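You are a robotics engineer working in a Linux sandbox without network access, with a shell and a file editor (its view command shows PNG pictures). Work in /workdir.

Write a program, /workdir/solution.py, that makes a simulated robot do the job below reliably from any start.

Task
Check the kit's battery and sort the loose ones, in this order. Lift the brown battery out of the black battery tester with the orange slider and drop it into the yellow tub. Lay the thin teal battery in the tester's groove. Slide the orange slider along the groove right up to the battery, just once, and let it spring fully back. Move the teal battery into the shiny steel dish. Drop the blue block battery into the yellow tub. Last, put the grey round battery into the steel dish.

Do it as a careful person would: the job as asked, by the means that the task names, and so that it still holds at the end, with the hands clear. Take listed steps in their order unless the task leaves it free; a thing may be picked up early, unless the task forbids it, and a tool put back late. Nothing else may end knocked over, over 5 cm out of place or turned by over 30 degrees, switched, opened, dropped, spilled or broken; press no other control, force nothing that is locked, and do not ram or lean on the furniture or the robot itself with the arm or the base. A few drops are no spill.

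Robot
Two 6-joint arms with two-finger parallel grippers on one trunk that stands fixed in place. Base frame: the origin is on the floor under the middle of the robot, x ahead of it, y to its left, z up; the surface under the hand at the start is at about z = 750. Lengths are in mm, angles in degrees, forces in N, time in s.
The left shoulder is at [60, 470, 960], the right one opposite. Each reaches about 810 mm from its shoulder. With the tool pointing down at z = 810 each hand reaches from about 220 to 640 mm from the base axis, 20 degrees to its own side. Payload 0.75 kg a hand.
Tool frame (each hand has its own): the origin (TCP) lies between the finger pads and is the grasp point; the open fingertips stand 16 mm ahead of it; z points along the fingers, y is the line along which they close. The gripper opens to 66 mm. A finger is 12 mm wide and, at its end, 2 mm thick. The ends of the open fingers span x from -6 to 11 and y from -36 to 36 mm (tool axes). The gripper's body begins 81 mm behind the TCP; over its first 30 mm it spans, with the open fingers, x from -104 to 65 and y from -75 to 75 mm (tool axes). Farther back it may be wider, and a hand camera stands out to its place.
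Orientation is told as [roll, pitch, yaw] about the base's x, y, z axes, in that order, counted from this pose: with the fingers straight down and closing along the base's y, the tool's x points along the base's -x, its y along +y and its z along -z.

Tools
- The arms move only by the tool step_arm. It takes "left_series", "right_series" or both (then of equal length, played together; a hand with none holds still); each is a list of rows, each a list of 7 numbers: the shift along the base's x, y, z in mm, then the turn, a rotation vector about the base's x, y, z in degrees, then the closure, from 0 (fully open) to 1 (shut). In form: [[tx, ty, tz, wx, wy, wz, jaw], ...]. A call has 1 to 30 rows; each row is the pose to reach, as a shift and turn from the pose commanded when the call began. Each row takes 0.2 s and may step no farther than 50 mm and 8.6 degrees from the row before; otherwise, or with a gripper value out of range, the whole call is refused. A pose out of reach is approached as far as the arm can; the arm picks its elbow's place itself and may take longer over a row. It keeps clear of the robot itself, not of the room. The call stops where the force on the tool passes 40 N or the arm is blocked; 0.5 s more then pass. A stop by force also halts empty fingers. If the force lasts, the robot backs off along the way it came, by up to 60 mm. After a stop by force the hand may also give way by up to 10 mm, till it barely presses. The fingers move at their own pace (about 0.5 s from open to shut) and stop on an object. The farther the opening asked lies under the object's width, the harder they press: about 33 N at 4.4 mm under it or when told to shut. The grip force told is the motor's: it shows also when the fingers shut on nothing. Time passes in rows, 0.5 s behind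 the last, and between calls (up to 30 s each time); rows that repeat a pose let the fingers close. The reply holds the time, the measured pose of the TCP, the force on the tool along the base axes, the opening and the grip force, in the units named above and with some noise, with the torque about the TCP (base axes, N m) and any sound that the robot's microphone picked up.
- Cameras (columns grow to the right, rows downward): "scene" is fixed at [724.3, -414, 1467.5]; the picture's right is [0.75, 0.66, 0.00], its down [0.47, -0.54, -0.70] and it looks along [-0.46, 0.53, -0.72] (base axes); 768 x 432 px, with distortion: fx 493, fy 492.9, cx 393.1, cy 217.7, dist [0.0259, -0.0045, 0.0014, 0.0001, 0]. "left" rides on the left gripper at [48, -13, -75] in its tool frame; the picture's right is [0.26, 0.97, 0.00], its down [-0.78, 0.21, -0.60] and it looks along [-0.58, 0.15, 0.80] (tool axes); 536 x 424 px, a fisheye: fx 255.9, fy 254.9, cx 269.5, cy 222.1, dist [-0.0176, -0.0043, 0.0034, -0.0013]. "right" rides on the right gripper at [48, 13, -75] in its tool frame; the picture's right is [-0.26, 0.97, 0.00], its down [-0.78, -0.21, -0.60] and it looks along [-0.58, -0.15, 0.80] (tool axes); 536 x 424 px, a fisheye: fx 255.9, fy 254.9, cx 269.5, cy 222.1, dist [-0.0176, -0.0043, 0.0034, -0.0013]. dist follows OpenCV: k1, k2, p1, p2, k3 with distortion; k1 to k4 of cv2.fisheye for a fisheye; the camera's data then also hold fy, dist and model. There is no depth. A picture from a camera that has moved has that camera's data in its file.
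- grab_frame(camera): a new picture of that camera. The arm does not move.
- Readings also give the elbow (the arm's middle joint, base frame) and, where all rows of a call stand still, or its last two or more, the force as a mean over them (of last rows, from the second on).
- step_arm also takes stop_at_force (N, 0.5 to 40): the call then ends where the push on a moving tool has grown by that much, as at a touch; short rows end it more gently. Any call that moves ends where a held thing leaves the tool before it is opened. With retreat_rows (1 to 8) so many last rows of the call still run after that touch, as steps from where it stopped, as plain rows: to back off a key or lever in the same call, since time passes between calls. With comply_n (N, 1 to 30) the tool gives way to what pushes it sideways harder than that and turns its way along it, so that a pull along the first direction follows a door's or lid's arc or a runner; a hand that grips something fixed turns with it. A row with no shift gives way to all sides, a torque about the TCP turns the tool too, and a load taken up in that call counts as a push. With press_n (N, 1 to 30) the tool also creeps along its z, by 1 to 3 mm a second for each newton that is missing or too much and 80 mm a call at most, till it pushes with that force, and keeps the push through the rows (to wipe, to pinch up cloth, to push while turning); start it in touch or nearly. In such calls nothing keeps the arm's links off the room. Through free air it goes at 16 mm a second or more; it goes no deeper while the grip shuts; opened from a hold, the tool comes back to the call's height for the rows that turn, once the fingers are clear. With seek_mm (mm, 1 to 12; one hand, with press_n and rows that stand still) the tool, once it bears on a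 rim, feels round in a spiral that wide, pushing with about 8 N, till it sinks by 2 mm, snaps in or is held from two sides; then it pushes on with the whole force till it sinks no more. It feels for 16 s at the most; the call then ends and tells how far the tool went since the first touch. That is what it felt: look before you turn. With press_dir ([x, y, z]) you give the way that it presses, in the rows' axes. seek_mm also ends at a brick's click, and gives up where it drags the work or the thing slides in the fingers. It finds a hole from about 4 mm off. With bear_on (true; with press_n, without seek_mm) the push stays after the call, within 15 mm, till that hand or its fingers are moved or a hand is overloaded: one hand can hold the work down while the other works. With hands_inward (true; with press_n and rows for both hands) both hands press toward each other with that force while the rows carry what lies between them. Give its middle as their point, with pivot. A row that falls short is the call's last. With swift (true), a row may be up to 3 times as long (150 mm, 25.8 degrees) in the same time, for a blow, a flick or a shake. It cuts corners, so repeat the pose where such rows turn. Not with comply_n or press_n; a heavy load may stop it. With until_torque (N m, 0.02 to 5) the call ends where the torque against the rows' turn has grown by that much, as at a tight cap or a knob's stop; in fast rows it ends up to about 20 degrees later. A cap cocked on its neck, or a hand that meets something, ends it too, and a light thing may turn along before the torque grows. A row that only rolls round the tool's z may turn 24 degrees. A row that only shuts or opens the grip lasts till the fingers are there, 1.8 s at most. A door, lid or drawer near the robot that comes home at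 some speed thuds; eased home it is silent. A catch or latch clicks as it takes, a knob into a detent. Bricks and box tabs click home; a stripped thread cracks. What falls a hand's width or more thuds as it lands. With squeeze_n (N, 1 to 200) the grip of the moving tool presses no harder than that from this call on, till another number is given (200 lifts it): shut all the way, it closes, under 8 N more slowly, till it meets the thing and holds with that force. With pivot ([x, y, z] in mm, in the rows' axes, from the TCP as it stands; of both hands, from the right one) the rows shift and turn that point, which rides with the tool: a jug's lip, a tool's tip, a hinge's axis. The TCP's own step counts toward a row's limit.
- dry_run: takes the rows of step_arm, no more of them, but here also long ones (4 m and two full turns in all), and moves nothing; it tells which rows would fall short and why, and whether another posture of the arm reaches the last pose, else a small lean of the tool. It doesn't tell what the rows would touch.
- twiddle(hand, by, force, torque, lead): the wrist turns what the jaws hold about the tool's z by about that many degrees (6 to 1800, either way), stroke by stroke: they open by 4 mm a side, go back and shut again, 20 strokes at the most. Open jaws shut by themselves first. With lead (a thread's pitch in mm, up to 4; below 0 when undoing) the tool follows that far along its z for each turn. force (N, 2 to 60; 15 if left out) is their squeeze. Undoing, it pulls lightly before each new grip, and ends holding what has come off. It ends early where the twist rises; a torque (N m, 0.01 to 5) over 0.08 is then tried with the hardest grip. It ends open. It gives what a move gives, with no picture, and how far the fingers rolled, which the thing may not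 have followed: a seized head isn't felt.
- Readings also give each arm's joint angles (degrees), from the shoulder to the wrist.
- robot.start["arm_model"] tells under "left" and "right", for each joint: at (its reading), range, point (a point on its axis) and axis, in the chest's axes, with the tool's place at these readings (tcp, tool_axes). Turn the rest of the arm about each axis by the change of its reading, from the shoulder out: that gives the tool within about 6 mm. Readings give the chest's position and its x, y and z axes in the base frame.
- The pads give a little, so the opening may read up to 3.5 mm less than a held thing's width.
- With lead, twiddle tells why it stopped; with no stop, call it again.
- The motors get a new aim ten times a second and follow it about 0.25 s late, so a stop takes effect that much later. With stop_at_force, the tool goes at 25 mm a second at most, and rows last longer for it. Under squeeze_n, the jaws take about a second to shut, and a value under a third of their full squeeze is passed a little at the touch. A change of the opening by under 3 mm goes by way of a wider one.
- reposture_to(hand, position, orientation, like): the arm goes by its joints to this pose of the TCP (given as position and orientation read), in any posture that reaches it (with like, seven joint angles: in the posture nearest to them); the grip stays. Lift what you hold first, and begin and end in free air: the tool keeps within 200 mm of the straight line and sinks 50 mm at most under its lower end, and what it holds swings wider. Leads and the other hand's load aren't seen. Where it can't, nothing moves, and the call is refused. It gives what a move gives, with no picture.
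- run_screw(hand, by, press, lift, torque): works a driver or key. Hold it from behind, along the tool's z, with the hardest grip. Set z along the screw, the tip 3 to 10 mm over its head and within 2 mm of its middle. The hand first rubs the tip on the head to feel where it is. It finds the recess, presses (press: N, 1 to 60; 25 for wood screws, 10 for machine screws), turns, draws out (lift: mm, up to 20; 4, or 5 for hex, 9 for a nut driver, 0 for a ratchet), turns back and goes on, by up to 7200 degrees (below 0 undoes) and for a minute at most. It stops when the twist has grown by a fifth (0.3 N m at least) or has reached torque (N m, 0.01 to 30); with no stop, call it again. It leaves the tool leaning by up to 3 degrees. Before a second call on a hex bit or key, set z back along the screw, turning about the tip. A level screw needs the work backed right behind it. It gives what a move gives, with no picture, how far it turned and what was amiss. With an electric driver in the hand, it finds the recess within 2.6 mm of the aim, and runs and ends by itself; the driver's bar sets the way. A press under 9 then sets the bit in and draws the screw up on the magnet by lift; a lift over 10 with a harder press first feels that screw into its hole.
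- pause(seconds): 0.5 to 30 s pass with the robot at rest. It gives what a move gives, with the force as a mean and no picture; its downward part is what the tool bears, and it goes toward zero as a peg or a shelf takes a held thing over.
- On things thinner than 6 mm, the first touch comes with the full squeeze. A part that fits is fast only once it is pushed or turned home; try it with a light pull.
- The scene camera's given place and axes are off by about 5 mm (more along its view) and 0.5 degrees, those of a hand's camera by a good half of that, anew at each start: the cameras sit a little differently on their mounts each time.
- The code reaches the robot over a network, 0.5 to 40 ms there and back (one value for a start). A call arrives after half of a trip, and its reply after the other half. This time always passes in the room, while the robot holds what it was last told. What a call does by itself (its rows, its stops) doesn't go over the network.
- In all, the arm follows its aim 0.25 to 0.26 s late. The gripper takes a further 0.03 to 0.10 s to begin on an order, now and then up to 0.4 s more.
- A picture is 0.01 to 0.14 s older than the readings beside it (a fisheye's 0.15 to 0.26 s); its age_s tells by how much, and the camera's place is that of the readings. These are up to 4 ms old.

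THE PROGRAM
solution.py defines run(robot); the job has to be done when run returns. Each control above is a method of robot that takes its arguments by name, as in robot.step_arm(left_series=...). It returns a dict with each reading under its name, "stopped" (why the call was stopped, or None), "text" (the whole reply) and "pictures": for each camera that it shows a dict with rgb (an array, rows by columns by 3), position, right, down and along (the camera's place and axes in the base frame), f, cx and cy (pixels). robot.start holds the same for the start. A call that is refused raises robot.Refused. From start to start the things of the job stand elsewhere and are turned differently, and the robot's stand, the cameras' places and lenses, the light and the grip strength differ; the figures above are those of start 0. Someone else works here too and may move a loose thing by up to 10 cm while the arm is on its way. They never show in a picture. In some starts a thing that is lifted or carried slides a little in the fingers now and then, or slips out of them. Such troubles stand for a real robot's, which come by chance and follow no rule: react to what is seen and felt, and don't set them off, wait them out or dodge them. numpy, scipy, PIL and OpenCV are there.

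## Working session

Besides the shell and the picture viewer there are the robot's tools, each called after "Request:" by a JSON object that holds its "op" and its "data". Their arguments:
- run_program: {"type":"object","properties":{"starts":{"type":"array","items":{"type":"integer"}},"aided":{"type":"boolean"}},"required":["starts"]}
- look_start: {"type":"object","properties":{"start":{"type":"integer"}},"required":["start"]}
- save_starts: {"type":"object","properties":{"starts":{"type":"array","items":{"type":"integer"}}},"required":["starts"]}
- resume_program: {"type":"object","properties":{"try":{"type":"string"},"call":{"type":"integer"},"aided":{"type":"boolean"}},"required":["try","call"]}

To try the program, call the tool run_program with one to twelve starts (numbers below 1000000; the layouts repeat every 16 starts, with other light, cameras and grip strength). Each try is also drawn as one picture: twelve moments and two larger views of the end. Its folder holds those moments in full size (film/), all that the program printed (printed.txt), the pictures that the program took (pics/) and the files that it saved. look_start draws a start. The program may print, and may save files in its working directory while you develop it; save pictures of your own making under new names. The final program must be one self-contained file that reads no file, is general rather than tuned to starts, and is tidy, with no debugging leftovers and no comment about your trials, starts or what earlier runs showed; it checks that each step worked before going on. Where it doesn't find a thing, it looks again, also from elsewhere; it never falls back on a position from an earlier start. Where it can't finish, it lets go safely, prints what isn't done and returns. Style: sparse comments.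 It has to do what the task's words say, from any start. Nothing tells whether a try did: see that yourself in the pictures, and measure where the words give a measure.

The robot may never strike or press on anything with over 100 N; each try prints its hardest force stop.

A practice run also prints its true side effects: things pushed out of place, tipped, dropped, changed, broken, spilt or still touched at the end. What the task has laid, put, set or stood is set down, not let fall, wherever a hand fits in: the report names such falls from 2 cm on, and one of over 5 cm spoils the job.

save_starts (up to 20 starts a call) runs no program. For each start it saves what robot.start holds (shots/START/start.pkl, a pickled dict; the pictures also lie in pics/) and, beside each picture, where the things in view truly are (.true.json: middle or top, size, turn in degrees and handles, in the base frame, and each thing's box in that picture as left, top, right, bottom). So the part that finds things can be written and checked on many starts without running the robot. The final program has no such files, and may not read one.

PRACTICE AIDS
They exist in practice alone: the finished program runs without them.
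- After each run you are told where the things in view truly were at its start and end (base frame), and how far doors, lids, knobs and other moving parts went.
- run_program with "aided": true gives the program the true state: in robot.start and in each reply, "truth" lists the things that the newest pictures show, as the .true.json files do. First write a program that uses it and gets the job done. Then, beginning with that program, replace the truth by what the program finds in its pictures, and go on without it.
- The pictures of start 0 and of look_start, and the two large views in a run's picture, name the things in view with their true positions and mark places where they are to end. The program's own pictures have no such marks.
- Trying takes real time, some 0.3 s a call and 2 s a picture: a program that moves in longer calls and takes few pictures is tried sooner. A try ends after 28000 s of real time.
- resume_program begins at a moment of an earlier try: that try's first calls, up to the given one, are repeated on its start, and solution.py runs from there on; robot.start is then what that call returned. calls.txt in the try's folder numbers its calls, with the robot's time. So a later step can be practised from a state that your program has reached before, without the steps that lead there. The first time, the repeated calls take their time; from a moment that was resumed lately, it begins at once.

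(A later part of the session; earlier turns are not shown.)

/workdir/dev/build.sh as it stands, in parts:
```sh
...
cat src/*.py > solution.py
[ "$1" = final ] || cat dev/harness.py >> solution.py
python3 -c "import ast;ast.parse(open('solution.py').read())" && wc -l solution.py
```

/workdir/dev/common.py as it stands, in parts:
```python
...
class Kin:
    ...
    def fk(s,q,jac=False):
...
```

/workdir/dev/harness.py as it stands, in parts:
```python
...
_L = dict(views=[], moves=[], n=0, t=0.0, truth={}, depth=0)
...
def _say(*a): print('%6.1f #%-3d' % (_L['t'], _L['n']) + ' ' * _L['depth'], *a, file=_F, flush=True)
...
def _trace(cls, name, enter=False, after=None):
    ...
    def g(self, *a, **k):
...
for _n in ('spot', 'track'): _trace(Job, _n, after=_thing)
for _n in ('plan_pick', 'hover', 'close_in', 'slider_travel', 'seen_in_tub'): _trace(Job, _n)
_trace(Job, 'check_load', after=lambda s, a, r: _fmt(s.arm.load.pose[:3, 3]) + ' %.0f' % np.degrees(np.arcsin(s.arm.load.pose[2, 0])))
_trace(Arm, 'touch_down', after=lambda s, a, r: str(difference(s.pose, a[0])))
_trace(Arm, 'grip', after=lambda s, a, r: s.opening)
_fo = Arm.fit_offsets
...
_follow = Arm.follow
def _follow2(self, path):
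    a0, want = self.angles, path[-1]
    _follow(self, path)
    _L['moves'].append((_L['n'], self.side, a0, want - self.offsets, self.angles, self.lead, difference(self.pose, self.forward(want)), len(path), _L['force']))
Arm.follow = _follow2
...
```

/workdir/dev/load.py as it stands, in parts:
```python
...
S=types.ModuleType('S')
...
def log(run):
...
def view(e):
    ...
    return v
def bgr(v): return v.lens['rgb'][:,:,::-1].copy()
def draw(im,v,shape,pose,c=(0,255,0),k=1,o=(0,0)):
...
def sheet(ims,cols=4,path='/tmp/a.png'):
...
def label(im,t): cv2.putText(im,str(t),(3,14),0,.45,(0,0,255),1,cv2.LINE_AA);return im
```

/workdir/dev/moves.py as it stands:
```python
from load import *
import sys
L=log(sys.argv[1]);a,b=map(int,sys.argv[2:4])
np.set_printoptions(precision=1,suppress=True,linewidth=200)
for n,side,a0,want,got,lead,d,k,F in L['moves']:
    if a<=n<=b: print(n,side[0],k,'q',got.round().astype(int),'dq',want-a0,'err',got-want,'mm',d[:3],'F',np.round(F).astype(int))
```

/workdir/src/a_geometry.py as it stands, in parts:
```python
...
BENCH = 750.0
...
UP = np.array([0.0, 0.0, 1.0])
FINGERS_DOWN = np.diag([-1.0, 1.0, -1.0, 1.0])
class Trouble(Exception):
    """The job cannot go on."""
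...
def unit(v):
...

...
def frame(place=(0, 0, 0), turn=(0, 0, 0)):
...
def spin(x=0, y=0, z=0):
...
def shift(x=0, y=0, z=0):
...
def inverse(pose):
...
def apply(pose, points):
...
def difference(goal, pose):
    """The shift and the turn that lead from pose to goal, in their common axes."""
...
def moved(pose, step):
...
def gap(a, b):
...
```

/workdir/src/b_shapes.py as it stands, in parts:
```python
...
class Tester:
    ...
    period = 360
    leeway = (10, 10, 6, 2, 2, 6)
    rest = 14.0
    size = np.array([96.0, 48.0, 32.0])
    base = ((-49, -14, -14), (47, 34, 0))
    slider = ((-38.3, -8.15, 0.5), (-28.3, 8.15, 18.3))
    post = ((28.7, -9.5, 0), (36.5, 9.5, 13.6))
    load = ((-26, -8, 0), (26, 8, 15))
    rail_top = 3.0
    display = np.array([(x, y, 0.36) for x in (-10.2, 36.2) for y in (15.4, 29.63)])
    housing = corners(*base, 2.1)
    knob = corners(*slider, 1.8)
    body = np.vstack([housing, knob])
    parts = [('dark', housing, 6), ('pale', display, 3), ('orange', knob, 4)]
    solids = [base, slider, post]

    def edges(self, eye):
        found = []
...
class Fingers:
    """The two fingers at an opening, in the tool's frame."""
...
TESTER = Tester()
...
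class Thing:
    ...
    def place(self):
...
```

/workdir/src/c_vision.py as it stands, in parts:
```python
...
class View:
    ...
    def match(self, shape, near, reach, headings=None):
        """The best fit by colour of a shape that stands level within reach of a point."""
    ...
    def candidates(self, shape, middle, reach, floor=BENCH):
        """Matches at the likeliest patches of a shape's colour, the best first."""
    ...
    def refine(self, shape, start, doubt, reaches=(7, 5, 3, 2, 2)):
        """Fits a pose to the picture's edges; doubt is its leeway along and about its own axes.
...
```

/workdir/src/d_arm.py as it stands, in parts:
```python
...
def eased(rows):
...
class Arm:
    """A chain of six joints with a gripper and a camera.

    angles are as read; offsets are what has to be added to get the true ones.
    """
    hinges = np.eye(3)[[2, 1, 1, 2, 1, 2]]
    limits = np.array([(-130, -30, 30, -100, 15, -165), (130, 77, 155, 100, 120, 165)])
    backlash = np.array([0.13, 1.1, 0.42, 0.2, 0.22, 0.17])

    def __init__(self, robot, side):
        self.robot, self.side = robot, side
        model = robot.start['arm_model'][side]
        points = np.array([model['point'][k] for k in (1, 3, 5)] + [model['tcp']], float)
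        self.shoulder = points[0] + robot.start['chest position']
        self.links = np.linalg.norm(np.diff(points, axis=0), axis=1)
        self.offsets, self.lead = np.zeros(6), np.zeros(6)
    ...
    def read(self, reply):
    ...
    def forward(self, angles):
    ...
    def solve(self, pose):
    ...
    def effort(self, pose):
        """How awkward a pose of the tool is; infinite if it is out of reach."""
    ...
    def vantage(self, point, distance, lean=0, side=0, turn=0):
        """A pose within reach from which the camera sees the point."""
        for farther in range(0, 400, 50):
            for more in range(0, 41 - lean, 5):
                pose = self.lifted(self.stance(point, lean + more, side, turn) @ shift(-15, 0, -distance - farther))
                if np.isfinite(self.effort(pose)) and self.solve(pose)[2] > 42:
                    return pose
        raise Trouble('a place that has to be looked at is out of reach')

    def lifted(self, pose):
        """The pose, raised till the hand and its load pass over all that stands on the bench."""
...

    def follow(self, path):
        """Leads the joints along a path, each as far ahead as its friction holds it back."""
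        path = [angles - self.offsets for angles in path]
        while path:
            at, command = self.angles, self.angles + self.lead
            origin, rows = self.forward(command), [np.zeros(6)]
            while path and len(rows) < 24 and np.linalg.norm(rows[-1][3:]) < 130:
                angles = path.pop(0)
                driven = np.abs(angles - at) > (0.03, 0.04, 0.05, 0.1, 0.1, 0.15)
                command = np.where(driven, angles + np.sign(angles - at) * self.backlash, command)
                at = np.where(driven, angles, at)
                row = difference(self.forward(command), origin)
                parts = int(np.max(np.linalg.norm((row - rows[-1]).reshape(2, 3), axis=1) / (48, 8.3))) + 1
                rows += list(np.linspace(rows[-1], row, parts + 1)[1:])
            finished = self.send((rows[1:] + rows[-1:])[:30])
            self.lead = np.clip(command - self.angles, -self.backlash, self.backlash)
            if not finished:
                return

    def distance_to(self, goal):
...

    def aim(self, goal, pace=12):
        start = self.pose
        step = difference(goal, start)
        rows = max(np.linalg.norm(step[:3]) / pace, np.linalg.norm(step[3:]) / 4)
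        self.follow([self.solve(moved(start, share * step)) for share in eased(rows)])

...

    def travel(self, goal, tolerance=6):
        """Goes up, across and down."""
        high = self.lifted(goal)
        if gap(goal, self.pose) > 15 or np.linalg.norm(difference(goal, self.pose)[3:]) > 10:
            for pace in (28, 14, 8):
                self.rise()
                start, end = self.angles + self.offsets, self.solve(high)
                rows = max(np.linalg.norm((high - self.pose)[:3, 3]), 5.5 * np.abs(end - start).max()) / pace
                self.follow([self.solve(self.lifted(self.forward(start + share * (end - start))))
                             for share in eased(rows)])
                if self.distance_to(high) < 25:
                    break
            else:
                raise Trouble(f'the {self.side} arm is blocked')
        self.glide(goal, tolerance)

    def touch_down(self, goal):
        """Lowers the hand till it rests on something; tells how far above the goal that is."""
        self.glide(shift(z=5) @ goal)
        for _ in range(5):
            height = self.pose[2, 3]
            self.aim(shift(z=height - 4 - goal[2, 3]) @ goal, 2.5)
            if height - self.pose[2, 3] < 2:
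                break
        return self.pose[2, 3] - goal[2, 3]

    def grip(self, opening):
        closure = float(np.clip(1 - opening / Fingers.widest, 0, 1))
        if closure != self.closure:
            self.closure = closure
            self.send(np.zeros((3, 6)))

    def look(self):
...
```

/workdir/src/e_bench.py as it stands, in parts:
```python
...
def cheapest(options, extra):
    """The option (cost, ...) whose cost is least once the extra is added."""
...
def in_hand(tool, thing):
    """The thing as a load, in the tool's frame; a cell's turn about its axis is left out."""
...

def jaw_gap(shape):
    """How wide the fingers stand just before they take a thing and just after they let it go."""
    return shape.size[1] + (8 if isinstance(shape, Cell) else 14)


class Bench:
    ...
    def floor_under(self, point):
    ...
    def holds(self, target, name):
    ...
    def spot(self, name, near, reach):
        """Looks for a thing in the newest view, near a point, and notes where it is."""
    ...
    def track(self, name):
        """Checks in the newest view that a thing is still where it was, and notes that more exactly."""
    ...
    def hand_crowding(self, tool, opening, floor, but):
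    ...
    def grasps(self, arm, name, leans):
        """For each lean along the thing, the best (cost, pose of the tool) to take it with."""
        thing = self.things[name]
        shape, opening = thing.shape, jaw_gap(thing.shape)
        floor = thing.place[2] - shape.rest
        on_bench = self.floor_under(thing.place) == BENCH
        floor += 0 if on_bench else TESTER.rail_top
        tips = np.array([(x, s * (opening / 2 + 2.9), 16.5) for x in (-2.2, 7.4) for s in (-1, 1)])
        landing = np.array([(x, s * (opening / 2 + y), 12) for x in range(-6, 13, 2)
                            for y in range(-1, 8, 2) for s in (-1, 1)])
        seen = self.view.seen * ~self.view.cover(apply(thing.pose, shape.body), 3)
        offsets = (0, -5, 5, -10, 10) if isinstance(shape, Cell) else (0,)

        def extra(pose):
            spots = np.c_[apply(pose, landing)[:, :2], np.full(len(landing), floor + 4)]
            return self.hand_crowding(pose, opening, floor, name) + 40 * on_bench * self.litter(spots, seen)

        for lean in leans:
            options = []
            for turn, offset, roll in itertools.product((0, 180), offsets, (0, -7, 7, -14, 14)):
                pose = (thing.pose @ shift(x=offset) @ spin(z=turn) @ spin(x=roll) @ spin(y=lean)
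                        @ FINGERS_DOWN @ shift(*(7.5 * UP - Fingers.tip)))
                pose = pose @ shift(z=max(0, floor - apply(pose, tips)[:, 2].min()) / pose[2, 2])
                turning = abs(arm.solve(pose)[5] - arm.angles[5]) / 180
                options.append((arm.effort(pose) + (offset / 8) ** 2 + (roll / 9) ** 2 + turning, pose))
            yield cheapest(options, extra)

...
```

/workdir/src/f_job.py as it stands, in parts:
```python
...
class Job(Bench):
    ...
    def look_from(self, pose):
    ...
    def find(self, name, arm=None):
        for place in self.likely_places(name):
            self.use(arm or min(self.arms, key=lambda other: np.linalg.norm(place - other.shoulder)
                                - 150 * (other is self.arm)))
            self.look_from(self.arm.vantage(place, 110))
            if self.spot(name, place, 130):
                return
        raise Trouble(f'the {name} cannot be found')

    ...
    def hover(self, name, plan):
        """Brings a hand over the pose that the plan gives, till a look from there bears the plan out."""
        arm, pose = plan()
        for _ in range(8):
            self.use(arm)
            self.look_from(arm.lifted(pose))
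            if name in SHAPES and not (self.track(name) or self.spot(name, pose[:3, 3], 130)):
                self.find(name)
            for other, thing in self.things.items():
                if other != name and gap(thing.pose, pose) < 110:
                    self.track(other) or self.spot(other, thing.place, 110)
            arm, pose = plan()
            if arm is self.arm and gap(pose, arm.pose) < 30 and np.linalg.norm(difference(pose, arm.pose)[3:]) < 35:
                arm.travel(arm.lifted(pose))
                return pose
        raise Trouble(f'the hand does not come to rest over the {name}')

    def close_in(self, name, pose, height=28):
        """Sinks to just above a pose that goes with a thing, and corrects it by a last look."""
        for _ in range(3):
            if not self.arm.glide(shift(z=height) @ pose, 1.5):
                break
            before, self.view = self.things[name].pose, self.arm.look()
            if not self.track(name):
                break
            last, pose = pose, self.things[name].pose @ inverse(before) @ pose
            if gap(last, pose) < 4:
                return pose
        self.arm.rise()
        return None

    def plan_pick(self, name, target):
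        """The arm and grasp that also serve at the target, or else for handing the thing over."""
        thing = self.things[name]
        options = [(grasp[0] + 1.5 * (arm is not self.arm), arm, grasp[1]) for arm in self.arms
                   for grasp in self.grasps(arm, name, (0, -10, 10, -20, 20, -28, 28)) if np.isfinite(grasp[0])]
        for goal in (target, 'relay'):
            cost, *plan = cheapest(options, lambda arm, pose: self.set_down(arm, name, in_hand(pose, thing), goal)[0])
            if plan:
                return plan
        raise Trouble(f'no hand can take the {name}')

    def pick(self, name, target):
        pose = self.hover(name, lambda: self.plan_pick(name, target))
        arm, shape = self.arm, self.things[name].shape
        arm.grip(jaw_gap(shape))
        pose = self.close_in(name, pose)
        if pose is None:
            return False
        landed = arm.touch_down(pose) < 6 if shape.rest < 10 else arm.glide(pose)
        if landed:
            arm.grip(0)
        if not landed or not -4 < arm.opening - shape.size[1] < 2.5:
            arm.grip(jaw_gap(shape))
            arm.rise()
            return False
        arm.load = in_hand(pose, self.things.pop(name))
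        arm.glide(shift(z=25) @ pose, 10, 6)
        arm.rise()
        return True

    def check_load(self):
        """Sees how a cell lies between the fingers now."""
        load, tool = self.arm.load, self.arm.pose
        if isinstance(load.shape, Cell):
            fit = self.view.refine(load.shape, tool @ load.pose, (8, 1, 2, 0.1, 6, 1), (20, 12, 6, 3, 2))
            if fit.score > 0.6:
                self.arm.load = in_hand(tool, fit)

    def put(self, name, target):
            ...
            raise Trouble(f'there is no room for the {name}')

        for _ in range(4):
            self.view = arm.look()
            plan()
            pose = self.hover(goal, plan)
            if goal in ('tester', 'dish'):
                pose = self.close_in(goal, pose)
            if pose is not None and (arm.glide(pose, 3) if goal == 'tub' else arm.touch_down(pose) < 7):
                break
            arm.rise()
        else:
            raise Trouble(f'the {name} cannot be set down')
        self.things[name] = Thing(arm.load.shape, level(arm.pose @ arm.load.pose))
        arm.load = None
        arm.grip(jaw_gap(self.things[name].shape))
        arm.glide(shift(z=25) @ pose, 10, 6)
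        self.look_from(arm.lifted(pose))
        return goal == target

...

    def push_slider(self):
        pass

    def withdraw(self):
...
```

```bash
cd /workdir/dev; cat > t6.py <<'E'
from load import *
from common import Kin,jq,ori
class Fake: pass
L=pickle.load(open('/workdir/runs/003_start2/log.pkl','rb'));rb=Fake();rb.start=L[0]['r'];a=S.Arm(rb,'left');K=Kin(rb.start,'left')
def torque(a,r):
    P=S.frame(a.shoulder);ax=[];pt=[]
    for h,q,l in zip(a.hinges,a.angles,(0,a.links[0],a.links[1],0,0,a.links[2])):
        ax.append(P[:3,:3]@h);pt.append(P[:3,3]);P=P@S.frame(turn=q*h)@S.shift(z=l)
    ax=np.array(ax);pt=np.array(pt)
    return -(ax*(np.array(r['left_wrist_torque'])+np.cross(pt[4]-pt,r['left_ft_force'])/1000)).sum(1)
k=np.array([4,2.5,4,.6,1.5,.5])
for e in L[1:]:
    if e['kind']=='move' and e['h']=='left' and e['tag'] in('ramp','rand'):
        a.read(e['r']);p,R=K.fk(e['qc']);C=S.frame(p);C[:3,:3]=R;c=a.solve(C);ce=a.angles+torque(a,e['r'])/k
        print(e['tag'][:3],'c-q',c-a.angles,'tau/k',ce-a.angles,'slop',S.difference(a.forward(ce),C))
E
python3 t6.py | sed 's/  */ /g' | awk 'NR<=22 || NR>35'
```

```text
ram c-q [-0.32 0.87 -0.9 0.76 0.24 -0.64] tau/k [-0.11 0.78 0.26 0.06 -0.24 -0.03] slop [-3.37 3.36 -4.78 0.04 0.87 -0.1 ]
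ram c-q [-0.41 0.52 -1.11 0.85 0.22 -0.88] tau/k [-0.03 0.86 -0.43 -0.19 0.27 -0.05] slop [-3.02 3.47 -5.98 0.2 1.41 -0.02]
ram c-q [-0.37 0.75 -1.35 0.64 0.43 -0.48] tau/k [-0.03 0.73 -0.18 -0.21 -0.23 -0.18] slop [-2.6 3.36 -5.32 -0.12 0.91 0.41]
ram c-q [-0.28 0.64 -1.03 0.76 0.17 -0.56] tau/k [ 0.02 1. -0.41 -0.18 0.26 -0.04] slop [-3.19 3.13 -5.93 0.27 1.36 0.17]
ram c-q [-0.3 0.81 -1.28 0.48 0.35 -0.67] tau/k [-0.04 1. -0.41 -0.2 0.27 -0.12] slop [-3.15 3.74 -5.66 0.34 1.1 -0.02]
ram c-q [-0.44 0.58 -0.99 0.7 0.18 -0.72] tau/k [-0.02 1.01 -0.41 -0.23 0.29 -0.12] slop [-2.29 3.78 -6.27 0.31 1.37 0.21]
ram c-q [-0.33 0.83 -1.25 0.4 0.45 -0.7 ] tau/k [-0.19 0.77 -0.23 -0.25 0.16 -0.17] slop [-3.56 2.98 -4.2 0.12 0.88 -0.11]
ram c-q [-0.28 0.73 -1.36 0.55 0.62 -0.54] tau/k [-0.15 0.78 -0.48 -0.24 0.24 -0.14] slop [-3.37 2.02 -4.53 -0.03 0.91 0.08]
ram c-q [-0.47 0.82 -1.47 0.76 0.52 -0.82] tau/k [-0.17 0.82 -0.39 -0.17 0.27 -0.05] slop [-3.52 3.69 -4.89 0.08 1.18 -0.08]
ram c-q [-0.46 0.79 -1.42 0.76 0.5 -0.81] tau/k [-0. 0.84 -0.36 -0.11 0.25 -0.05] slop [-2.33 4.64 -5.22 0.13 1.16 0.07]
ram c-q [-0.31 0.53 -1.08 0.9 0.14 -0.59] tau/k [-0.09 0.88 -0.03 0.16 -0.26 0.09] slop [-3.55 3.65 -7.71 0.31 1.14 -0.13]
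ram c-q [-0.15 0.25 -0.74 1.12 -0.11 -0.4 ] tau/k [ 0.05 0.55 0.02 0.19 -0.09 0.13] slop [-4. 2.98 -5.97 0.29 1.34 0.06]
ram c-q [-0.11 0.03 -0.6 1.21 -0.03 -0.59] tau/k [ 0.14 0.25 0.4 0.27 -0.25 0.22] slop [-4.02 3.47 -6.49 0.21 1.3 -0.17]
ram c-q [-0.22 -0.18 -0.69 1.19 0.12 -0.49] tau/k [ 0.09 -0.15 0.34 0.22 -0.27 0.12] slop [-3.15 3.12 -5.04 -0.07 1.1 0.12]
ram c-q [-0.1 -0.46 -0.76 0.94 0.22 -0.45] tau/k [ 0.03 -0.38 0.32 0.26 -0.28 0.18] slop [-3.61 2.82 -5.75 0.1 0.89 -0.2 ]
ram c-q [-0.19 -0.71 -0.45 1.23 -0.09 -0.54] tau/k [-0.02 -0.34 0.2 0.22 -0.16 0.15] slop [-3.97 2.06 -6.2 0.15 1.32 -0.09]
ram c-q [-0.13 -0.98 -0.38 1.12 -0.12 -0.71] tau/k [ 0.06 -0.71 0.35 0.22 -0.29 0.21] slop [-3.58 2.28 -5.76 0.11 1.17 -0.36]
ram c-q [-0.02 -1.2 -0.36 0.96 -0.21 -0.41] tau/k [ 0.02 -0.95 0.4 0.23 -0.25 0.1 ] slop [-4.43 2.28 -5.7 0.31 1.13 -0.16]
ram c-q [-0.02 -1.43 -0.75 0.96 0. -0.19] tau/k [ 0.05 -1.4 0.36 0.2 -0.26 0.18] slop [-4.84 3.03 -5.53 0.23 1.09 0.02]
ram c-q [-0.15 -1.56 -0.75 1.14 0.08 -0.57] tau/k [ 0.14 -1.81 0.26 0.21 -0.3 0.14] slop [-2.95 2.75 -2.79 -0.24 0.9 -0.04]
ram c-q [-0.33 -1.67 -0.58 1.42 -0.1 -0.64] tau/k [ 0.12 -1.76 0.25 0.25 -0.21 0.18] slop [-2.61 3.21 -3.17 -0.21 1.21 0.11]
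ram c-q [-0.16 -1.59 -0.71 1.05 0.09 -0.49] tau/k [ 0.1 -1.85 0.24 0.28 -0.28 0.21] slop [-2.58 2.65 -2.43 -0.19 0.75 -0.13]
ran c-q [-0.42 0.74 -1.23 0.64 -0.35 -0.54] tau/k [-0.05 0.79 -0.5 -0.17 -0.24 -0.03] slop [-2.42 3.85 -3.79 0.19 1.12 0.19]
ran c-q [-0.59 -1.57 -0.54 1.22 0.29 -0.94] tau/k [ 0.01 -1.44 0.34 0.13 0.29 0.04] slop [-2.05 5.07 -5.26 0.16 1.44 0.08]
ran c-q [-0.15 0.09 -1.18 0.74 -0.01 -0.71] tau/k [ 0.06 0.07 -0.19 0.03 -0.27 0.01] slop [-3.33 3.27 -4.54 0.12 0.94 -0.2 ]
ran c-q [-0.07 -1.76 -0.18 1.07 -0.06 -0.72] tau/k [ 0.19 -1.58 0.33 0.15 0.28 -0.01] slop [-3.47 2.77 -3.9 0.22 1.31 -0.07]
ran c-q [-0.4 0.31 -1.31 0.9 0.1 -0.5 ] tau/k [-0.1 0.27 -0.11 0.14 -0.27 -0. ] slop [-3.33 4.46 -5.36 0.21 1.04 0.13]
ran c-q [ 0.02 -1.79 -0.9 0.54 0.02 -0.56] tau/k [ 0.09 -1.63 -0.4 -0.19 0.26 -0.12] slop [-3.81 1.82 -3.74 0.26 1.09 -0.09]
ran c-q [-0.02 0.04 -1.24 1.04 0.11 -0.23] tau/k [ 0.11 0.24 -0.39 0.24 -0.26 0.2 ] slop [-3.72 1.92 -5.79 0.02 1.01 0.02]
ran c-q [-0.37 -1.14 -0.21 0.75 -0.14 -0.39] tau/k [-0.06 -0.75 0.31 -0.14 -0.23 0.08] slop [-2.32 2.45 -5.75 0.13 1.15 0.22]
ran c-q [-0.02 0.9 -0.93 0.63 0.29 -0.63] tau/k [ 0.13 1.02 0.38 -0.25 -0.27 -0.17] slop [-5.01 3.48 -6.98 0.12 1.15 0.1 ]
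ran c-q [-0.18 -1.76 -0.5 0.55 0.5 0.03] tau/k [-0.05 -1.68 0.29 -0.17 0.28 0. ] slop [-3.39 2.09 -4.31 0.07 0.93 0.47]
ran c-q [-0.39 -1.77 -1.06 1.05 0.16 -0.22] tau/k [-0.08 -1.45 -0.43 0.13 0.31 0.08] slop [-3.17 3.11 -5.54 0.27 1.35 0.36]
ran c-q [-0.09 0.69 -0.49 0.66 0.01 -0.85] tau/k [ 0.06 0.79 0.36 -0.19 -0.28 -0.2 ] slop [-3.76 2.12 -4.72 -0.02 1. -0.12]
ran c-q [-0.52 -0.2 -0.85 1.14 -0.01 -0.93] tau/k [-0.17 0.06 -0.29 0.16 -0.01 0.03] slop [-2.45 2.78 -4.89 0.1 1.24 -0.2 ]
ran c-q [-0.09 0.72 -0.49 0.73 0.07 -0.27] tau/k [-0.02 0.86 0.1 -0.19 0.23 -0. ] slop [-4.54 1.93 -3.79 0.19 1.21 0.21]
```

```bash
cd /workdir; python3 - <<'E'
def sub(p,a,b):
    s=open(p).read();assert s.count(a)==1,(p,a,s.count(a));open(p,'w').write(s.replace(a,b))
def between(p,a,b,new):
    s=open(p).read();i=s.index(a);j=s.index(b,i);open(p,'w').write(s[:i]+new+s[j:])
p='src/d_arm.py'
sub(p,"[0.13, 1.1, 0.42, 0.2, 0.22, 0.17]","[0.13, 1.2, 0.42, 0.22, 0.25, 0.17]")
sub(p,'''        raise Trouble('a place that has to be looked at is out of reach')
''','''        return None

    def above(self, goal, height):
        """A pose over the goal, leaning so that the big joints need not reverse on the way down."""
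        outward = unit((goal[:3, 3] - self.shoulder) * (1, 1, 0))
        return moved(goal, height * np.r_[UP, 0.086 * np.cross(outward, UP) + 0.06 * outward])

    def high_above(self, goal):
        return self.lifted(self.above(goal, self.lifted(goal)[2, 3] - goal[2, 3]))
''')
sub(p,"def follow(self, path):","def follow(self, path, pressing=False):")
sub(p,"self.lead = np.clip(command - self.angles, -self.backlash, self.backlash)\n            if not finished:\n",
 "self.lead = command - (self.angles if pressing and finished else at)\n            if not finished:\n")
between(p,"    def aim(self","    def travel(",'''    def aim(self, goal, pace=12, pressing=False):
        start = self.pose
        step = difference(goal, start)
        rows = max(np.linalg.norm(step[:3]) / pace, np.linalg.norm(step[3:]) / 4)
        self.follow([self.solve(moved(start, share * step)) for share in eased(rows)], pressing)

    def glide(self, goal, tolerance):
        for _ in range(3):
            if self.distance_to(goal) > tolerance:
                self.aim(goal, 14)

    def rise(self):
        if self.lifted(self.pose)[2, 3] > self.pose[2, 3] + 50:
            self.aim(shift(z=25) @ self.pose, 5)
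        self.glide(self.lifted(self.pose), 12)

''')
sub(p,"def travel(self, goal, tolerance=6):","def travel(self, goal, tolerance=14):")
sub(p,"if self.distance_to(high) < 25:","if self.distance_to(high) < 35:")
between(p,"        self.glide(shift(z=5) @ goal)","    def grip(",'''        self.aim(self.above(goal, 14), 6)
        for depth in (4, 9):
            self.aim(self.above(goal, -depth), 3, pressing=True)
            height = self.pose[2, 3] - goal[2, 3]
            if height + depth > 2.5:
                break
        return height

''')
p='src/e_bench.py'
sub(p,'''def jaw_gap(shape):
    """How wide the fingers stand just before they take a thing and just after they let it go."""
    return shape.size[1] + (8 if isinstance(shape, Cell) else 14)
''','''def jaw_gap(shape, in_groove=False):
    """How wide the fingers stand just before they take a thing and just after they let it go."""
    return TESTER.rails if in_groove else shape.size[1] + (8 if isinstance(shape, Cell) else 14)
''')
sub(p,'''        shape, opening = thing.shape, jaw_gap(thing.shape)
        floor = thing.place[2] - shape.rest
        on_bench = self.floor_under(thing.place) == BENCH
        floor += 0 if on_bench else TESTER.rail_top
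''','''        in_groove, on_bench = self.holds('tester', name), self.floor_under(thing.place) == BENCH
        shape, opening = thing.shape, jaw_gap(thing.shape, in_groove)
        floor = thing.place[2] - shape.rest + TESTER.rail_top * in_groove
''')
sub('src/b_shapes.py',"    rail_top = 3.0\n","    rails, rail_top = 19.0, 3.0\n")
p='src/f_job.py'
sub(p,'''            self.look_from(self.arm.vantage(place, 110))
            if self.spot(name, place, 130):
                return
''','''            vantage = self.arm.vantage(place, 110)
            if vantage is not None:
                self.look_from(vantage)
                if self.spot(name, place, 130):
                    return
''')
sub(p,"self.look_from(arm.lifted(pose))\n            if name in","self.look_from(arm.high_above(pose))\n            if name in")
sub(p,'''            if arm is self.arm and gap(pose, arm.pose) < 30 and np.linalg.norm(difference(pose, arm.pose)[3:]) < 35:
                arm.travel(arm.lifted(pose))
''','''            if arm is self.arm and arm.distance_to(arm.high_above(pose)) < 40:
                arm.travel(arm.high_above(pose))
''')
between(p,"    def close_in(","    def plan_pick",'''    def close_in(self, name, pose):
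        """Sinks to just above a pose that goes with a thing, and corrects it by a last look."""
        for _ in range(3):
            self.arm.aim(self.arm.above(pose, 55))
            self.arm.aim(self.arm.above(pose, 32), 8)
            before, self.view = self.things[name].pose, self.arm.look()
            if not self.track(name):
                break
            pose = self.things[name].pose @ inverse(before) @ pose
            if gap(pose, self.arm.pose) < 4:
                return pose
        self.arm.rise()
        return None

''')
between(p,"        arm.grip(jaw_gap(shape))\n        pose = self.close_in","    def check_load",'''        opening = jaw_gap(shape, self.holds('tester', name))
        arm.grip(opening)
        pose = self.close_in(name, pose)
        if pose is None:
            return False
        if shape.rest > 10:
            arm.aim(pose, 6)
        landed = arm.distance_to(pose) < 8 if shape.rest > 10 else arm.touch_down(pose) < 5
        if landed:
            arm.grip(0)
        if landed and -4 < arm.opening - shape.size[1] < 2.5:
            arm.load = in_hand(pose, self.things.pop(name))
        else:
            arm.grip(opening)
        arm.rise()
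        return arm.load is not None

''')
sub(p,'''            if pose is not None and (arm.glide(pose, 3) if goal == 'tub' else arm.touch_down(pose) < 7):
                break
''','''            if goal == 'tub':
                arm.aim(pose, 8)
            if pose is not None and (arm.distance_to(pose) < 14 if goal == 'tub' else arm.touch_down(pose) < 7):
                break
''')
sub(p,'''        arm.grip(jaw_gap(self.things[name].shape))
        arm.glide(shift(z=25) @ pose, 10, 6)
        self.look_from(arm.lifted(pose))
''','''        arm.grip(jaw_gap(self.things[name].shape, goal == 'tester'))
        arm.rise()
        self.look_from(arm.pose)
''')
sub(p,'''    def push_slider(self):
        pass
''','''    def plan_push(self):
        """The arm, and the pose of its shut fingers just behind the slider."""
        tester, options = self.things['tester'], []
        fingers = Fingers(0).skin
        for arm, turn, lean, roll in itertools.product(self.arms, (0, 180), range(-20, 31, 10), (0, -8, 8)):
            pose = spin(x=roll) @ spin(y=-lean) @ spin(z=turn) @ FINGERS_DOWN @ shift(*-Fingers.tip)
            points = apply(pose, fingers)
            lift = 7 - points[:, 2].min()
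            front = points[points[:, 2] + lift < TESTER.slider[1][2] + 3, 0].max()
            pose = tester.pose @ shift(TESTER.slider[0][0] - 5 - front, 0, lift) @ pose
            ahead = tester.pose @ shift(x=24) @ inverse(tester.pose) @ pose
            cost = max(arm.effort(pose), arm.effort(ahead)) + (roll / 6) ** 2 + ((lean - 10) / 15) ** 2
            options.append((cost + 6 * (turn == 0), arm, pose))
        cost, *plan = cheapest(options, lambda arm, pose: self.hand_crowding(pose, 0, BENCH, 'tester'))
        if not plan:
            raise Trouble('no hand can get behind the slider')
        return plan

    def push_slider(self):
        pose = self.hover('tester', self.plan_push)
        arm = self.arm
        arm.grip(0)
        pose = self.close_in('tester', pose)
        arm.aim(arm.above(pose, 14), 6)
        arm.aim(pose, 4)
        way = np.r_[self.things['tester'].pose[:3, 0], 0, 0, 0]
        for travel in (6, 10, 14, 18, 22, 26):
            arm.aim(moved(pose, travel * way), 2)
            self.view = arm.look()
            _say('push', travel, difference(arm.pose, pose), _L['force'], [(t.get('now'), t['centre']) for t in _L['truth']['list'] if t['name'] in ('tester slider', 'battery tester')])
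        arm.aim(pose, 4)
        arm.rise()
        self.look_from(arm.pose)
''')
p='dev/harness.py'
sub(p,"def _follow2(self, path):","def _follow2(self, path, pressing=False):")
sub(p,"_follow(self, path)\n","_follow(self, path, pressing)\n")
sub(p,"_trace(Arm, 'grip', after=lambda s, a, r: s.opening)","_grip = Arm.grip\ndef _grip2(self, o):\n    _grip(self, o)\n    if o == 0: _say('  shut', self.opening)\nArm.grip = _grip2")
sub(p,"('plan_pick', ","('plan_pick', 'plan_push', ")
open('dev/ed.py','w').write('''def sub(p,a,b):
    p='/workdir/'+p;s=open(p).read();assert s.count(a)==1,(p,a,s.count(a));open(p,'w').write(s.replace(a,b))
def between(p,a,b,new):
    p='/workdir/'+p;s=open(p).read();i=s.index(a);j=s.index(b,i) if b else len(s);open(p,'w').write(s[:i]+new+s[j:])
A,B,C,D,E,F,H='src/a_geometry.py','src/b_shapes.py','src/c_vision.py','src/d_arm.py','src/e_bench.py','src/f_job.py','dev/harness.py'
''')
E
cat src/*.py dev/harness.py dev/cheat.py > solution.py; python3 -c "exec(open('solution.py').read())"
```

```text
(no output)
```

Request:
{"op": "run_program", "data": {"starts": [30,46], "aided": true}}

```text
start 30: the program ran to its end; ended at 187 s after 111 calls; force stops 0; side effects: kit cell is still touched; picture: runs/008_start30/film.png
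truly, at the start (base frame, mm): double-a battery middle [370.0, 111.0, 771.0], turned -90.0 degrees; spent battery tub middle [345.0, -80.0, 785.0], turned -90.0 degrees; triple-a battery middle [549.0, 174.0, 755.0], turned -90.0 degrees; tester groove top [370.0, 111.0, 764.0], turned -90.0 degrees; tester slider middle [370.0, 78.0, 773.0], slid to -0.0 (shut 0.0, open 14.0); steel parts dish middle [478.0, 49.0, 758.0], turned 71.0 degrees; block battery middle [257.0, 216.0, 774.0], turned -58.0 degrees; rechargeable battery middle [365.0, 352.0, 757.0], turned -76.0 degrees; double-a battery middle [325.0, -80.0, 760.0], turned -82.0 degrees; triple-a battery middle [368.0, -74.0, 758.0], turned -86.0 degrees; triple-a battery middle [348.0, -83.0, 758.0], turned -99.0 degrees; battery tester middle [360.0, 110.0, 764.0], turned -90.0 degrees; drilled plywood offcut middle [465.0, -162.0, 754.0], turned -8.0 degrees; test jig middle [595.0, -95.0, 764.0], turned -94.0 degrees; sprung jaw middle [601.0, -124.0, 767.0], slid to -0.0 (shut 0.0, open 3.0); large pulley middle [515.0, 306.0, 751.0], turned -103.0 degrees
truly, at the end (base frame, mm): double-a battery middle [334.0, -69.0, 760.0], turned -60.0 degrees; spent battery tub middle [345.0, -80.0, 785.0], turned -90.0 degrees; triple-a battery middle [297.0, 466.0, 1035.0], turned 0.0 degrees; tester groove top [374.0, 109.0, 764.0], turned -90.0 degrees; tester slider middle [374.0, 76.0, 773.0], slid to -0.0 (shut 0.0, open 14.0); steel parts dish middle [478.0, 49.0, 758.0], turned 71.0 degrees; block battery middle [257.0, 216.0, 774.0], turned -58.0 degrees; rechargeable battery middle [365.0, 352.0, 757.0], turned -76.0 degrees; microfibre cloth middle [292.0, -482.0, 753.0], its own corners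 [[189.0, -375.0, 753.0], [183.0, -579.0, 753.0], [389.0, -586.0, 753.0], [395.0, -381.0, 754.0]], 100% lying open; sponge middle [480.0, -410.0, 766.0]; dynamo crank middle [457.0, 737.0, 818.0], turned to 0.0 degrees (shut 0.0, open 360.0); large pulley middle [515.0, 306.0, 751.0], turned -103.0 degrees; drive belt middle [520.0, 306.0, 751.0]; round motor middle [546.0, 333.0, 756.0], turned -90.0 degrees; propeller middle [589.0, 621.0, 810.0], turned -82.0 degrees; red holder lead middle [476.0, 236.0, 751.0]
truly, parts that move: tester slider slides from 0 (shut) to 14 (open) mm: -0 at the start, -0 to -0 on the way, -0 at the end; sprung jaw slides from 0 (shut) to 3 (open) mm: -0 at the start, -0 to -0 on the way, -0 at the end; dynamo crank turns from 0 (shut) to 360 (open) degrees: 0 at the start, 0 to 0 on the way, 0 at the end; connector lever seven turns from 0 (shut) to 16 (open) degrees: -0 at the start, -0 to -0 on the way, -0 at the end; connector lever five turns from 0 (shut) to 16 (open) degrees: -0 at the start, -0 to -0 on the way, -0 at the end; connector lever three turns from 0 (shut) to 16 (open) degrees: -0 at the start, -0 to -0 on the way, -0 at the end; holder first spring slides from 0 (shut) to 9 (open) mm: -0 at the start, -0 to -0 on the way, -0 at the end; round motor shaft turns from 0 (shut) to 360 (open) degrees: -0 at the start, -0 to -0 on the way, -0 at the end
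Stopped: the teal battery cannot be set down. Not done: lay the teal battery in the groove; push the slider up to the battery; move the teal battery into the dish; drop the block battery into the tub; put the grey battery into the dish.

start 46: the program ran to its end; ended at 173 s after 100 calls; force stops 0; side effects: kit cell is still touched; picture: runs/008_start46/film.png
truly, at the start (base frame, mm): double-a battery middle [370.0, 111.0, 771.0], turned -90.0 degrees; spent battery tub middle [345.0, -80.0, 785.0], turned -90.0 degrees; triple-a battery middle [549.0, 174.0, 755.0], turned -90.0 degrees; tester groove top [370.0, 111.0, 764.0], turned -90.0 degrees; tester slider middle [370.0, 78.0, 773.0], slid to -0.0 (shut 0.0, open 14.0); steel parts dish middle [478.0, 49.0, 758.0], turned 71.0 degrees; block battery middle [257.0, 216.0, 774.0], turned -58.0 degrees; rechargeable battery middle [365.0, 352.0, 757.0], turned -76.0 degrees; double-a battery middle [325.0, -80.0, 760.0], turned -82.0 degrees; triple-a battery middle [368.0, -74.0, 758.0], turned -86.0 degrees; triple-a battery middle [348.0, -83.0, 758.0], turned -99.0 degrees; battery tester middle [360.0, 110.0, 764.0], turned -90.0 degrees; drilled plywood offcut middle [465.0, -162.0, 754.0], turned -8.0 degrees; test jig middle [595.0, -95.0, 764.0], turned -94.0 degrees; sprung jaw middle [601.0, -124.0, 767.0], slid to -0.0 (shut 0.0, open 3.0); black test lead middle [655.0, -67.0, 776.0]
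truly, at the end (base frame, mm): double-a battery middle [334.0, -63.0, 760.0], turned -105.0 degrees; spent battery tub middle [345.0, -80.0, 785.0], turned -90.0 degrees; triple-a battery middle [287.0, 468.0, 1037.0], turned 0.0 degrees; tester groove top [376.0, 108.0, 764.0], turned -90.0 degrees; tester slider middle [376.0, 74.0, 773.0], slid to -0.0 (shut 0.0, open 14.0); steel parts dish middle [478.0, 49.0, 758.0], turned 71.0 degrees; block battery middle [257.0, 216.0, 774.0], turned -58.0 degrees; rechargeable battery middle [365.0, 352.0, 757.0], turned -76.0 degrees; microfibre cloth middle [292.0, -482.0, 753.0], its own corners [[189.0, -375.0, 753.0], [183.0, -579.0, 753.0], [389.0, -586.0, 753.0], [395.0, -381.0, 754.0]], 100% lying open; sponge middle [480.0, -410.0, 766.0]; red motor lead middle [502.0, 341.0, 751.0]; black motor lead middle [501.0, 335.0, 751.0]; large pulley middle [515.0, 306.0, 751.0], turned -103.0 degrees; drive belt middle [520.0, 306.0, 751.0]; round motor middle [546.0, 333.0, 756.0], turned -90.0 degrees; black panel lead middle [586.0, 455.0, 751.0]
truly, parts that move: tester slider slides from 0 (shut) to 14 (open) mm: -0 at the start, -0 to -0 on the way, -0 at the end; sprung jaw slides from 0 (shut) to 3 (open) mm: -0 at the start, -0 to -0 on the way, -0 at the end; dynamo crank turns from 0 (shut) to 360 (open) degrees: 0 at the start, 0 to 0 on the way, 0 at the end; connector lever seven turns from 0 (shut) to 16 (open) degrees: -0 at the start, -0 to -0 on the way, -0 at the end; connector lever five turns from 0 (shut) to 16 (open) degrees: -0 at the start, -0 to -0 on the way, -0 at the end; holder first spring slides from 0 (shut) to 9 (open) mm: -0 at the start, -0 to -0 on the way, -0 at the end; connector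 lever one turns from 0 (shut) to 16 (open) degrees: -0 at the start, -0 to -0 on the way, -0 at the end; connector lever eight turns from 0 (shut) to 16 (open) degrees: -0 at the start, -0 to -0 on the way, -0 at the end
Stopped: the teal battery cannot be set down. Not done: lay the teal battery in the groove; push the slider up to the battery; move the teal battery into the dish; drop the block battery into the tub; put the grey battery into the dish.
```

```bash
cd /workdir; for s in 30 46; do grep offsets runs/008_start$s/trace.txt; sed -n '/bring brown/,$p' runs/008_start$s/trace.txt | grep -E "touch|shut|close_in|hover" | cut -c1-150 | head -12; done; cd dev; python3 moves.py 008_start46 38 72 | sed 's/  */ /g'
```

```text
  29.6 #13   offsets True [-1.2 -0.7  1.7  2.9 -1.1 -3.7] mount [ 44.9  10.6 -71. ] res [0.4 0.9 0.8 1.1 0.7 0.5] <[370.  111.1 764. ] [90.  0. -0.]>
  59.2 #25   offsets True [-0.  -1.   1.5 -0.6 -2.3 -3.3] mount [ 47.2  -8.9 -68.8] res [1.1 0.6 0.4 0.9 0.8 0.2] <[370.1 111.  764. ] [90.  0. -0.]>
  77.1 #35      hover brown battery = <[370.  108.4 783.3] [-90.   0.  -0.]>  [1.8s]
  82.9 #39      close_in brown battery = <[370.  108.4 783.3] [-90.   0.  -0.]>  [0.1s]
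  86.5 #41      touch_down <[370.  108.4 783.3] [-90.   0.  -0.]> = 3.79 [ 2.2 -2.5  3.8 -0.5 -0.3 -0. ] [0.0s]
  87.8 #42      shut 13.1
  94.0 #47      hover tub = <[344.2 -78.4 812.4] [-64.  -9. -18.]>  [0.2s]
 120.2 #60      hover teal battery = <[547.5 166.4 767.6] [-90.  -7.  -0.]>  [0.7s]
 125.1 #64      close_in teal battery = <[547.5 166.4 767.6] [-90.  -7.  -0.]>  [0.1s]
 128.6 #66      touch_down <[547.5 166.4 767.6] [-90.  -7.  -0.]> = 1.48 [ 0.9 -0.2  1.5 -0.2  0.3  0.4] [0.0s]
 130.0 #67      shut 9.1
 136.3 #72      hover tester = <[373.4 104.  781.2] [-90.  -0.   2.]>  [1.0s]
 143.4 #77      close_in tester = None  [0.1s]
 149.3 #83      hover tester = <[373.6 103.6 781.3] [-89.  -0.   3.]>  [2.2s]
  30.6 #14   offsets True [-1.2 -0.6  1.5  2.9 -1.  -3.9] mount [ 44.8  14.  -73.1] res [0.5 0.9 0.8 1.1 0.6 0.3] <[370.1 111.1 764. ] [90.  0. -0.]>
  59.9 #26   offsets True [-0.1 -1.   1.6 -0.6 -2.4 -3.5] mount [ 47.  -10.8 -71.6] res [1.2 0.7 0.4 0.5 0.6 0.2] <[370.1 110.9 764. ] [90.  0. -0.]>
  92.1 #39      hover brown battery = <[370.  108.4 783.3] [-90.   0.  -0.]>  [1.8s]
  97.4 #43      close_in brown battery = <[370.  108.4 783.3] [-90.   0.  -0.]>  [0.1s]
 100.9 #45      touch_down <[370.  108.4 783.3] [-90.   0.  -0.]> = 3.83 [ 4.  -3.1  3.8 -0.6 -0.3  0.3] [0.0s]
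 102.3 #46      shut 12.9
 108.5 #51      hover tub = <[343.  -76.3 813. ] [-64.  -9. -18.]>  [0.2s]
 124.5 #61      hover teal battery = <[549.  163.5 767.3] [-90.   0. -10.]>  [0.8s]
 128.9 #65      close_in teal battery = <[549.  163.5 767.3] [-90.   0. -10.]>  [0.1s]
 132.6 #67      touch_down <[549.  163.5 767.3] [-90.   0. -10.]> = 1.69 [ 0.3 -1.2  1.7 -0.2  0.   0.1] [0.0s]
 133.9 #68      shut 9.2
 140.4 #73      hover tester = <[375.9  98.8 781.2] [-89.  -0.  -7.]>  [1.2s]
 147.5 #78      close_in tester = None  [0.1s]
 147.5 #80      hover tester = <[376.   98.6 781.6] [-89.  -0.  -7.]>  [1.1s]
38 l 15 q [-51 40 78 6 59 40] dq [-50.3 49.1 -24.8 5.7 -29.2 36.3] err [ 0.5 1. 0.2 -0.7 0.2 0.5] mm [-0.6 4.6 -9.6] F [-12 15 1]
41 l 2 q [-51 42 78 5 57 40] dq [ 0.1 2.6 -0.4 -1. -1.5 0.2] err [-0.1 -0.4 0.5 -0.3 -0.4 -0.5] mm [-1.7 -0.7 1.4] F [-8 8 3]
42 l 4 q [-50 46 77 3 57 42] dq [ 0.7 3.8 -1.5 -1.5 0. 2.1] err [-0.1 0.3 -0.2 0.1 0.2 -0.2] mm [-0.8 0. -1.7] F [-12 13 2]
44 l 3 q [-50 48 76 2 57 43] dq [ 0.6 2.5 -0.9 -1.4 -0.4 1.4] err [-0. -0.2 0.3 0.1 -0. 0.1] mm [-0.9 1.3 0.2] F [-12 14 3]
45 l 7 q [-49 51 74 0 57 44] dq [ 0.5 3.1 -1.7 -1.5 0. 1.2] err [ 0.1 -0.7 -0.5 0.1 0.2 -0.2] mm [ 4. -3.1 7.8] F [-12 15 11]
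47 l 6 q [-49 48 73 0 60 44] dq [-0. -2.7 -0.6 0. 3.3 -0. ] err [ 0. 0.3 -0.2 -0.1 0.4 0.1] mm [-0.6 0.8 -1.6] F [-1 3 -9]
48 l 4 q [-49 43 70 0 68 44] dq [ 0. -5. -2.7 0. 7.7 -0.1] err [ 0. -0.2 0.3 0. -0.1 -0. ] mm [-0.4 0.7 0.6] F [ -1 1 -10]
50 l 9 q [-64 55 51 7 51 -1] dq [-14.8 10.8 -17.5 5.6 -17.9 -44.2] err [-0.1 1.3 -1.4 1.4 1. -0.9] mm [ 3.1 -0.6 -5.6] F [-11 22 1]
52 l 8 q [-63 61 50 1 51 3] dq [ 1.4 6.7 -2.7 -6.7 0.3 4.3] err [-0.1 -0.5 0.9 0.1 -0.4 -0.6] mm [-1.6 1.5 0.5] F [-14 24 2]
54 l 4 q [-62 58 46 1 58 3] dq [-0. -3.7 -2.7 0. 6.4 -0. ] err [ 0.1 0.7 -0.4 0.2 -0.3 0. ] mm [ 2.1 -1.1 -3.9] F [-2 3 -9]
57 l 12 q [-32 59 42 1 76 3] dq [30.7 1.1 -5. 0.3 19. 0.4] err [-0.4 -0.6 1.3 0.6 -0.3 -0.1] mm [-4.3 -0.1 -1.3] F [-20 11 -2]
59 l 10 q [-35 54 51 10 64 56] dq [ -3.2 -6.5 12.4 11.5 -14.6 49.7] err [ 0.8 1.3 -2.7 -2.8 2. 2.4] mm [ 2.8 -1.9 0. ] F [ 24 -16 -2]
61 l 3 q [-31 53 53 -3 63 65] dq [ 3.7 -0.2 0.7 -12.8 -1.1 9.3] err [-0.1 -0.3 0.4 -0.2 -0.2 -0.3] mm [-1.7 -0.8 1. ] F [ 24 -16 -1]
63 l 5 q [-30 59 51 -6 62 67] dq [ 0.9 6.5 -2.9 -2.4 0.2 2. ] err [ 0.1 -0.6 1.2 0.2 -0.8 0.1] mm [-1.2 2.5 0. ] F [-22 12 1]
64 l 3 q [-30 63 47 -8 64 67] dq [ 0.4 4.1 -3.5 -1.7 1.6 0.8] err [ 0. 0.1 -0.2 -0.3 0.4 0. ] mm [-0.9 -0.4 0.1] F [-12 8 3]
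66 l 4 q [-29 65 46 -8 64 68] dq [ 0.3 2.8 -1.9 -0.8 0.5 0.7] err [-0.1 -0.4 0.7 0. -0.7 -0.1] mm [-0.3 -0.1 0.8] F [-25 13 3]
67 l 7 q [-29 68 43 -9 66 68] dq [ 0.4 3.6 -3.3 -1.1 1.8 0.7] err [-0.1 -0.7 0.3 0. -0. -0.2] mm [ 0.3 -1.2 5.7] F [-25 13 10]
69 l 6 q [-29 67 42 -9 69 67] dq [ 0. -2.4 -0.4 0.2 2.7 -0.5] err [ 0.1 0.6 -0.7 0.4 0.5 -0.5] mm [ 1.2 2.2 -2.7] F [-3 1 -8]
70 l 6 q [-29 62 37 -8 79 66] dq [ 0. -5.1 -4.3 0.5 9.3 -1.6] err [ 0. 0.4 -0.7 0.2 0.5 0. ] mm [ 1. 0.3 -0.2] F [-4 2 -9]
72 l 9 q [-50 36 82 1 51 43] dq [-21. -25.7 45.8 8.8 -28.3 -22.3] err [-0.4 -0.3 -0.8 0.8 0.5 -0.4] mm [ 1.2 -3.6 6.7] F [ 14 -16 -3]
```

```bash
cd /workdir/dev; cat > t7.py <<'E'
from load import *
L=log('008_start46');ims=[]
for e in L['views']:
    if e['n'] in(65,73,76,78):
        v=view(e);im=bgr(v)
        if e['n']>70:
            T=S.Thing(S.TESTER,e['things']['tester'][1]);c=v.candidates(S.TESTER,T.place,40);g=v.match(S.TESTER,T.place,12,[90])
            print(e['n'],[(round(x.score,2),x.place) for x in c],g.score,v.refine(S.TESTER,g.pose,S.TESTER.leeway).score)
            draw(im,v,S.TESTER,T.pose)
        ims.append(label(np.uint8(255*(im/255)**.7),e['n']))
print([e['n'] for e in L['views']]);sheet(ims,2)
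E
python3 t7.py
```

```text
73 [(0.59, array([374.2 , 106.58, 764.  ]))] 0.5795146822929382 0.9650297
76 [] 0.37466272711753845 0.8141748
[6, 8, 10, 12, 14, 18, 20, 22, 24, 26, 28, 30, 33, 36, 39, 43, 49, 51, 56, 58, 60, 65, 71, 73, 76, 79, 80, 83, 86, 87, 90, 93, 94, 97]
```

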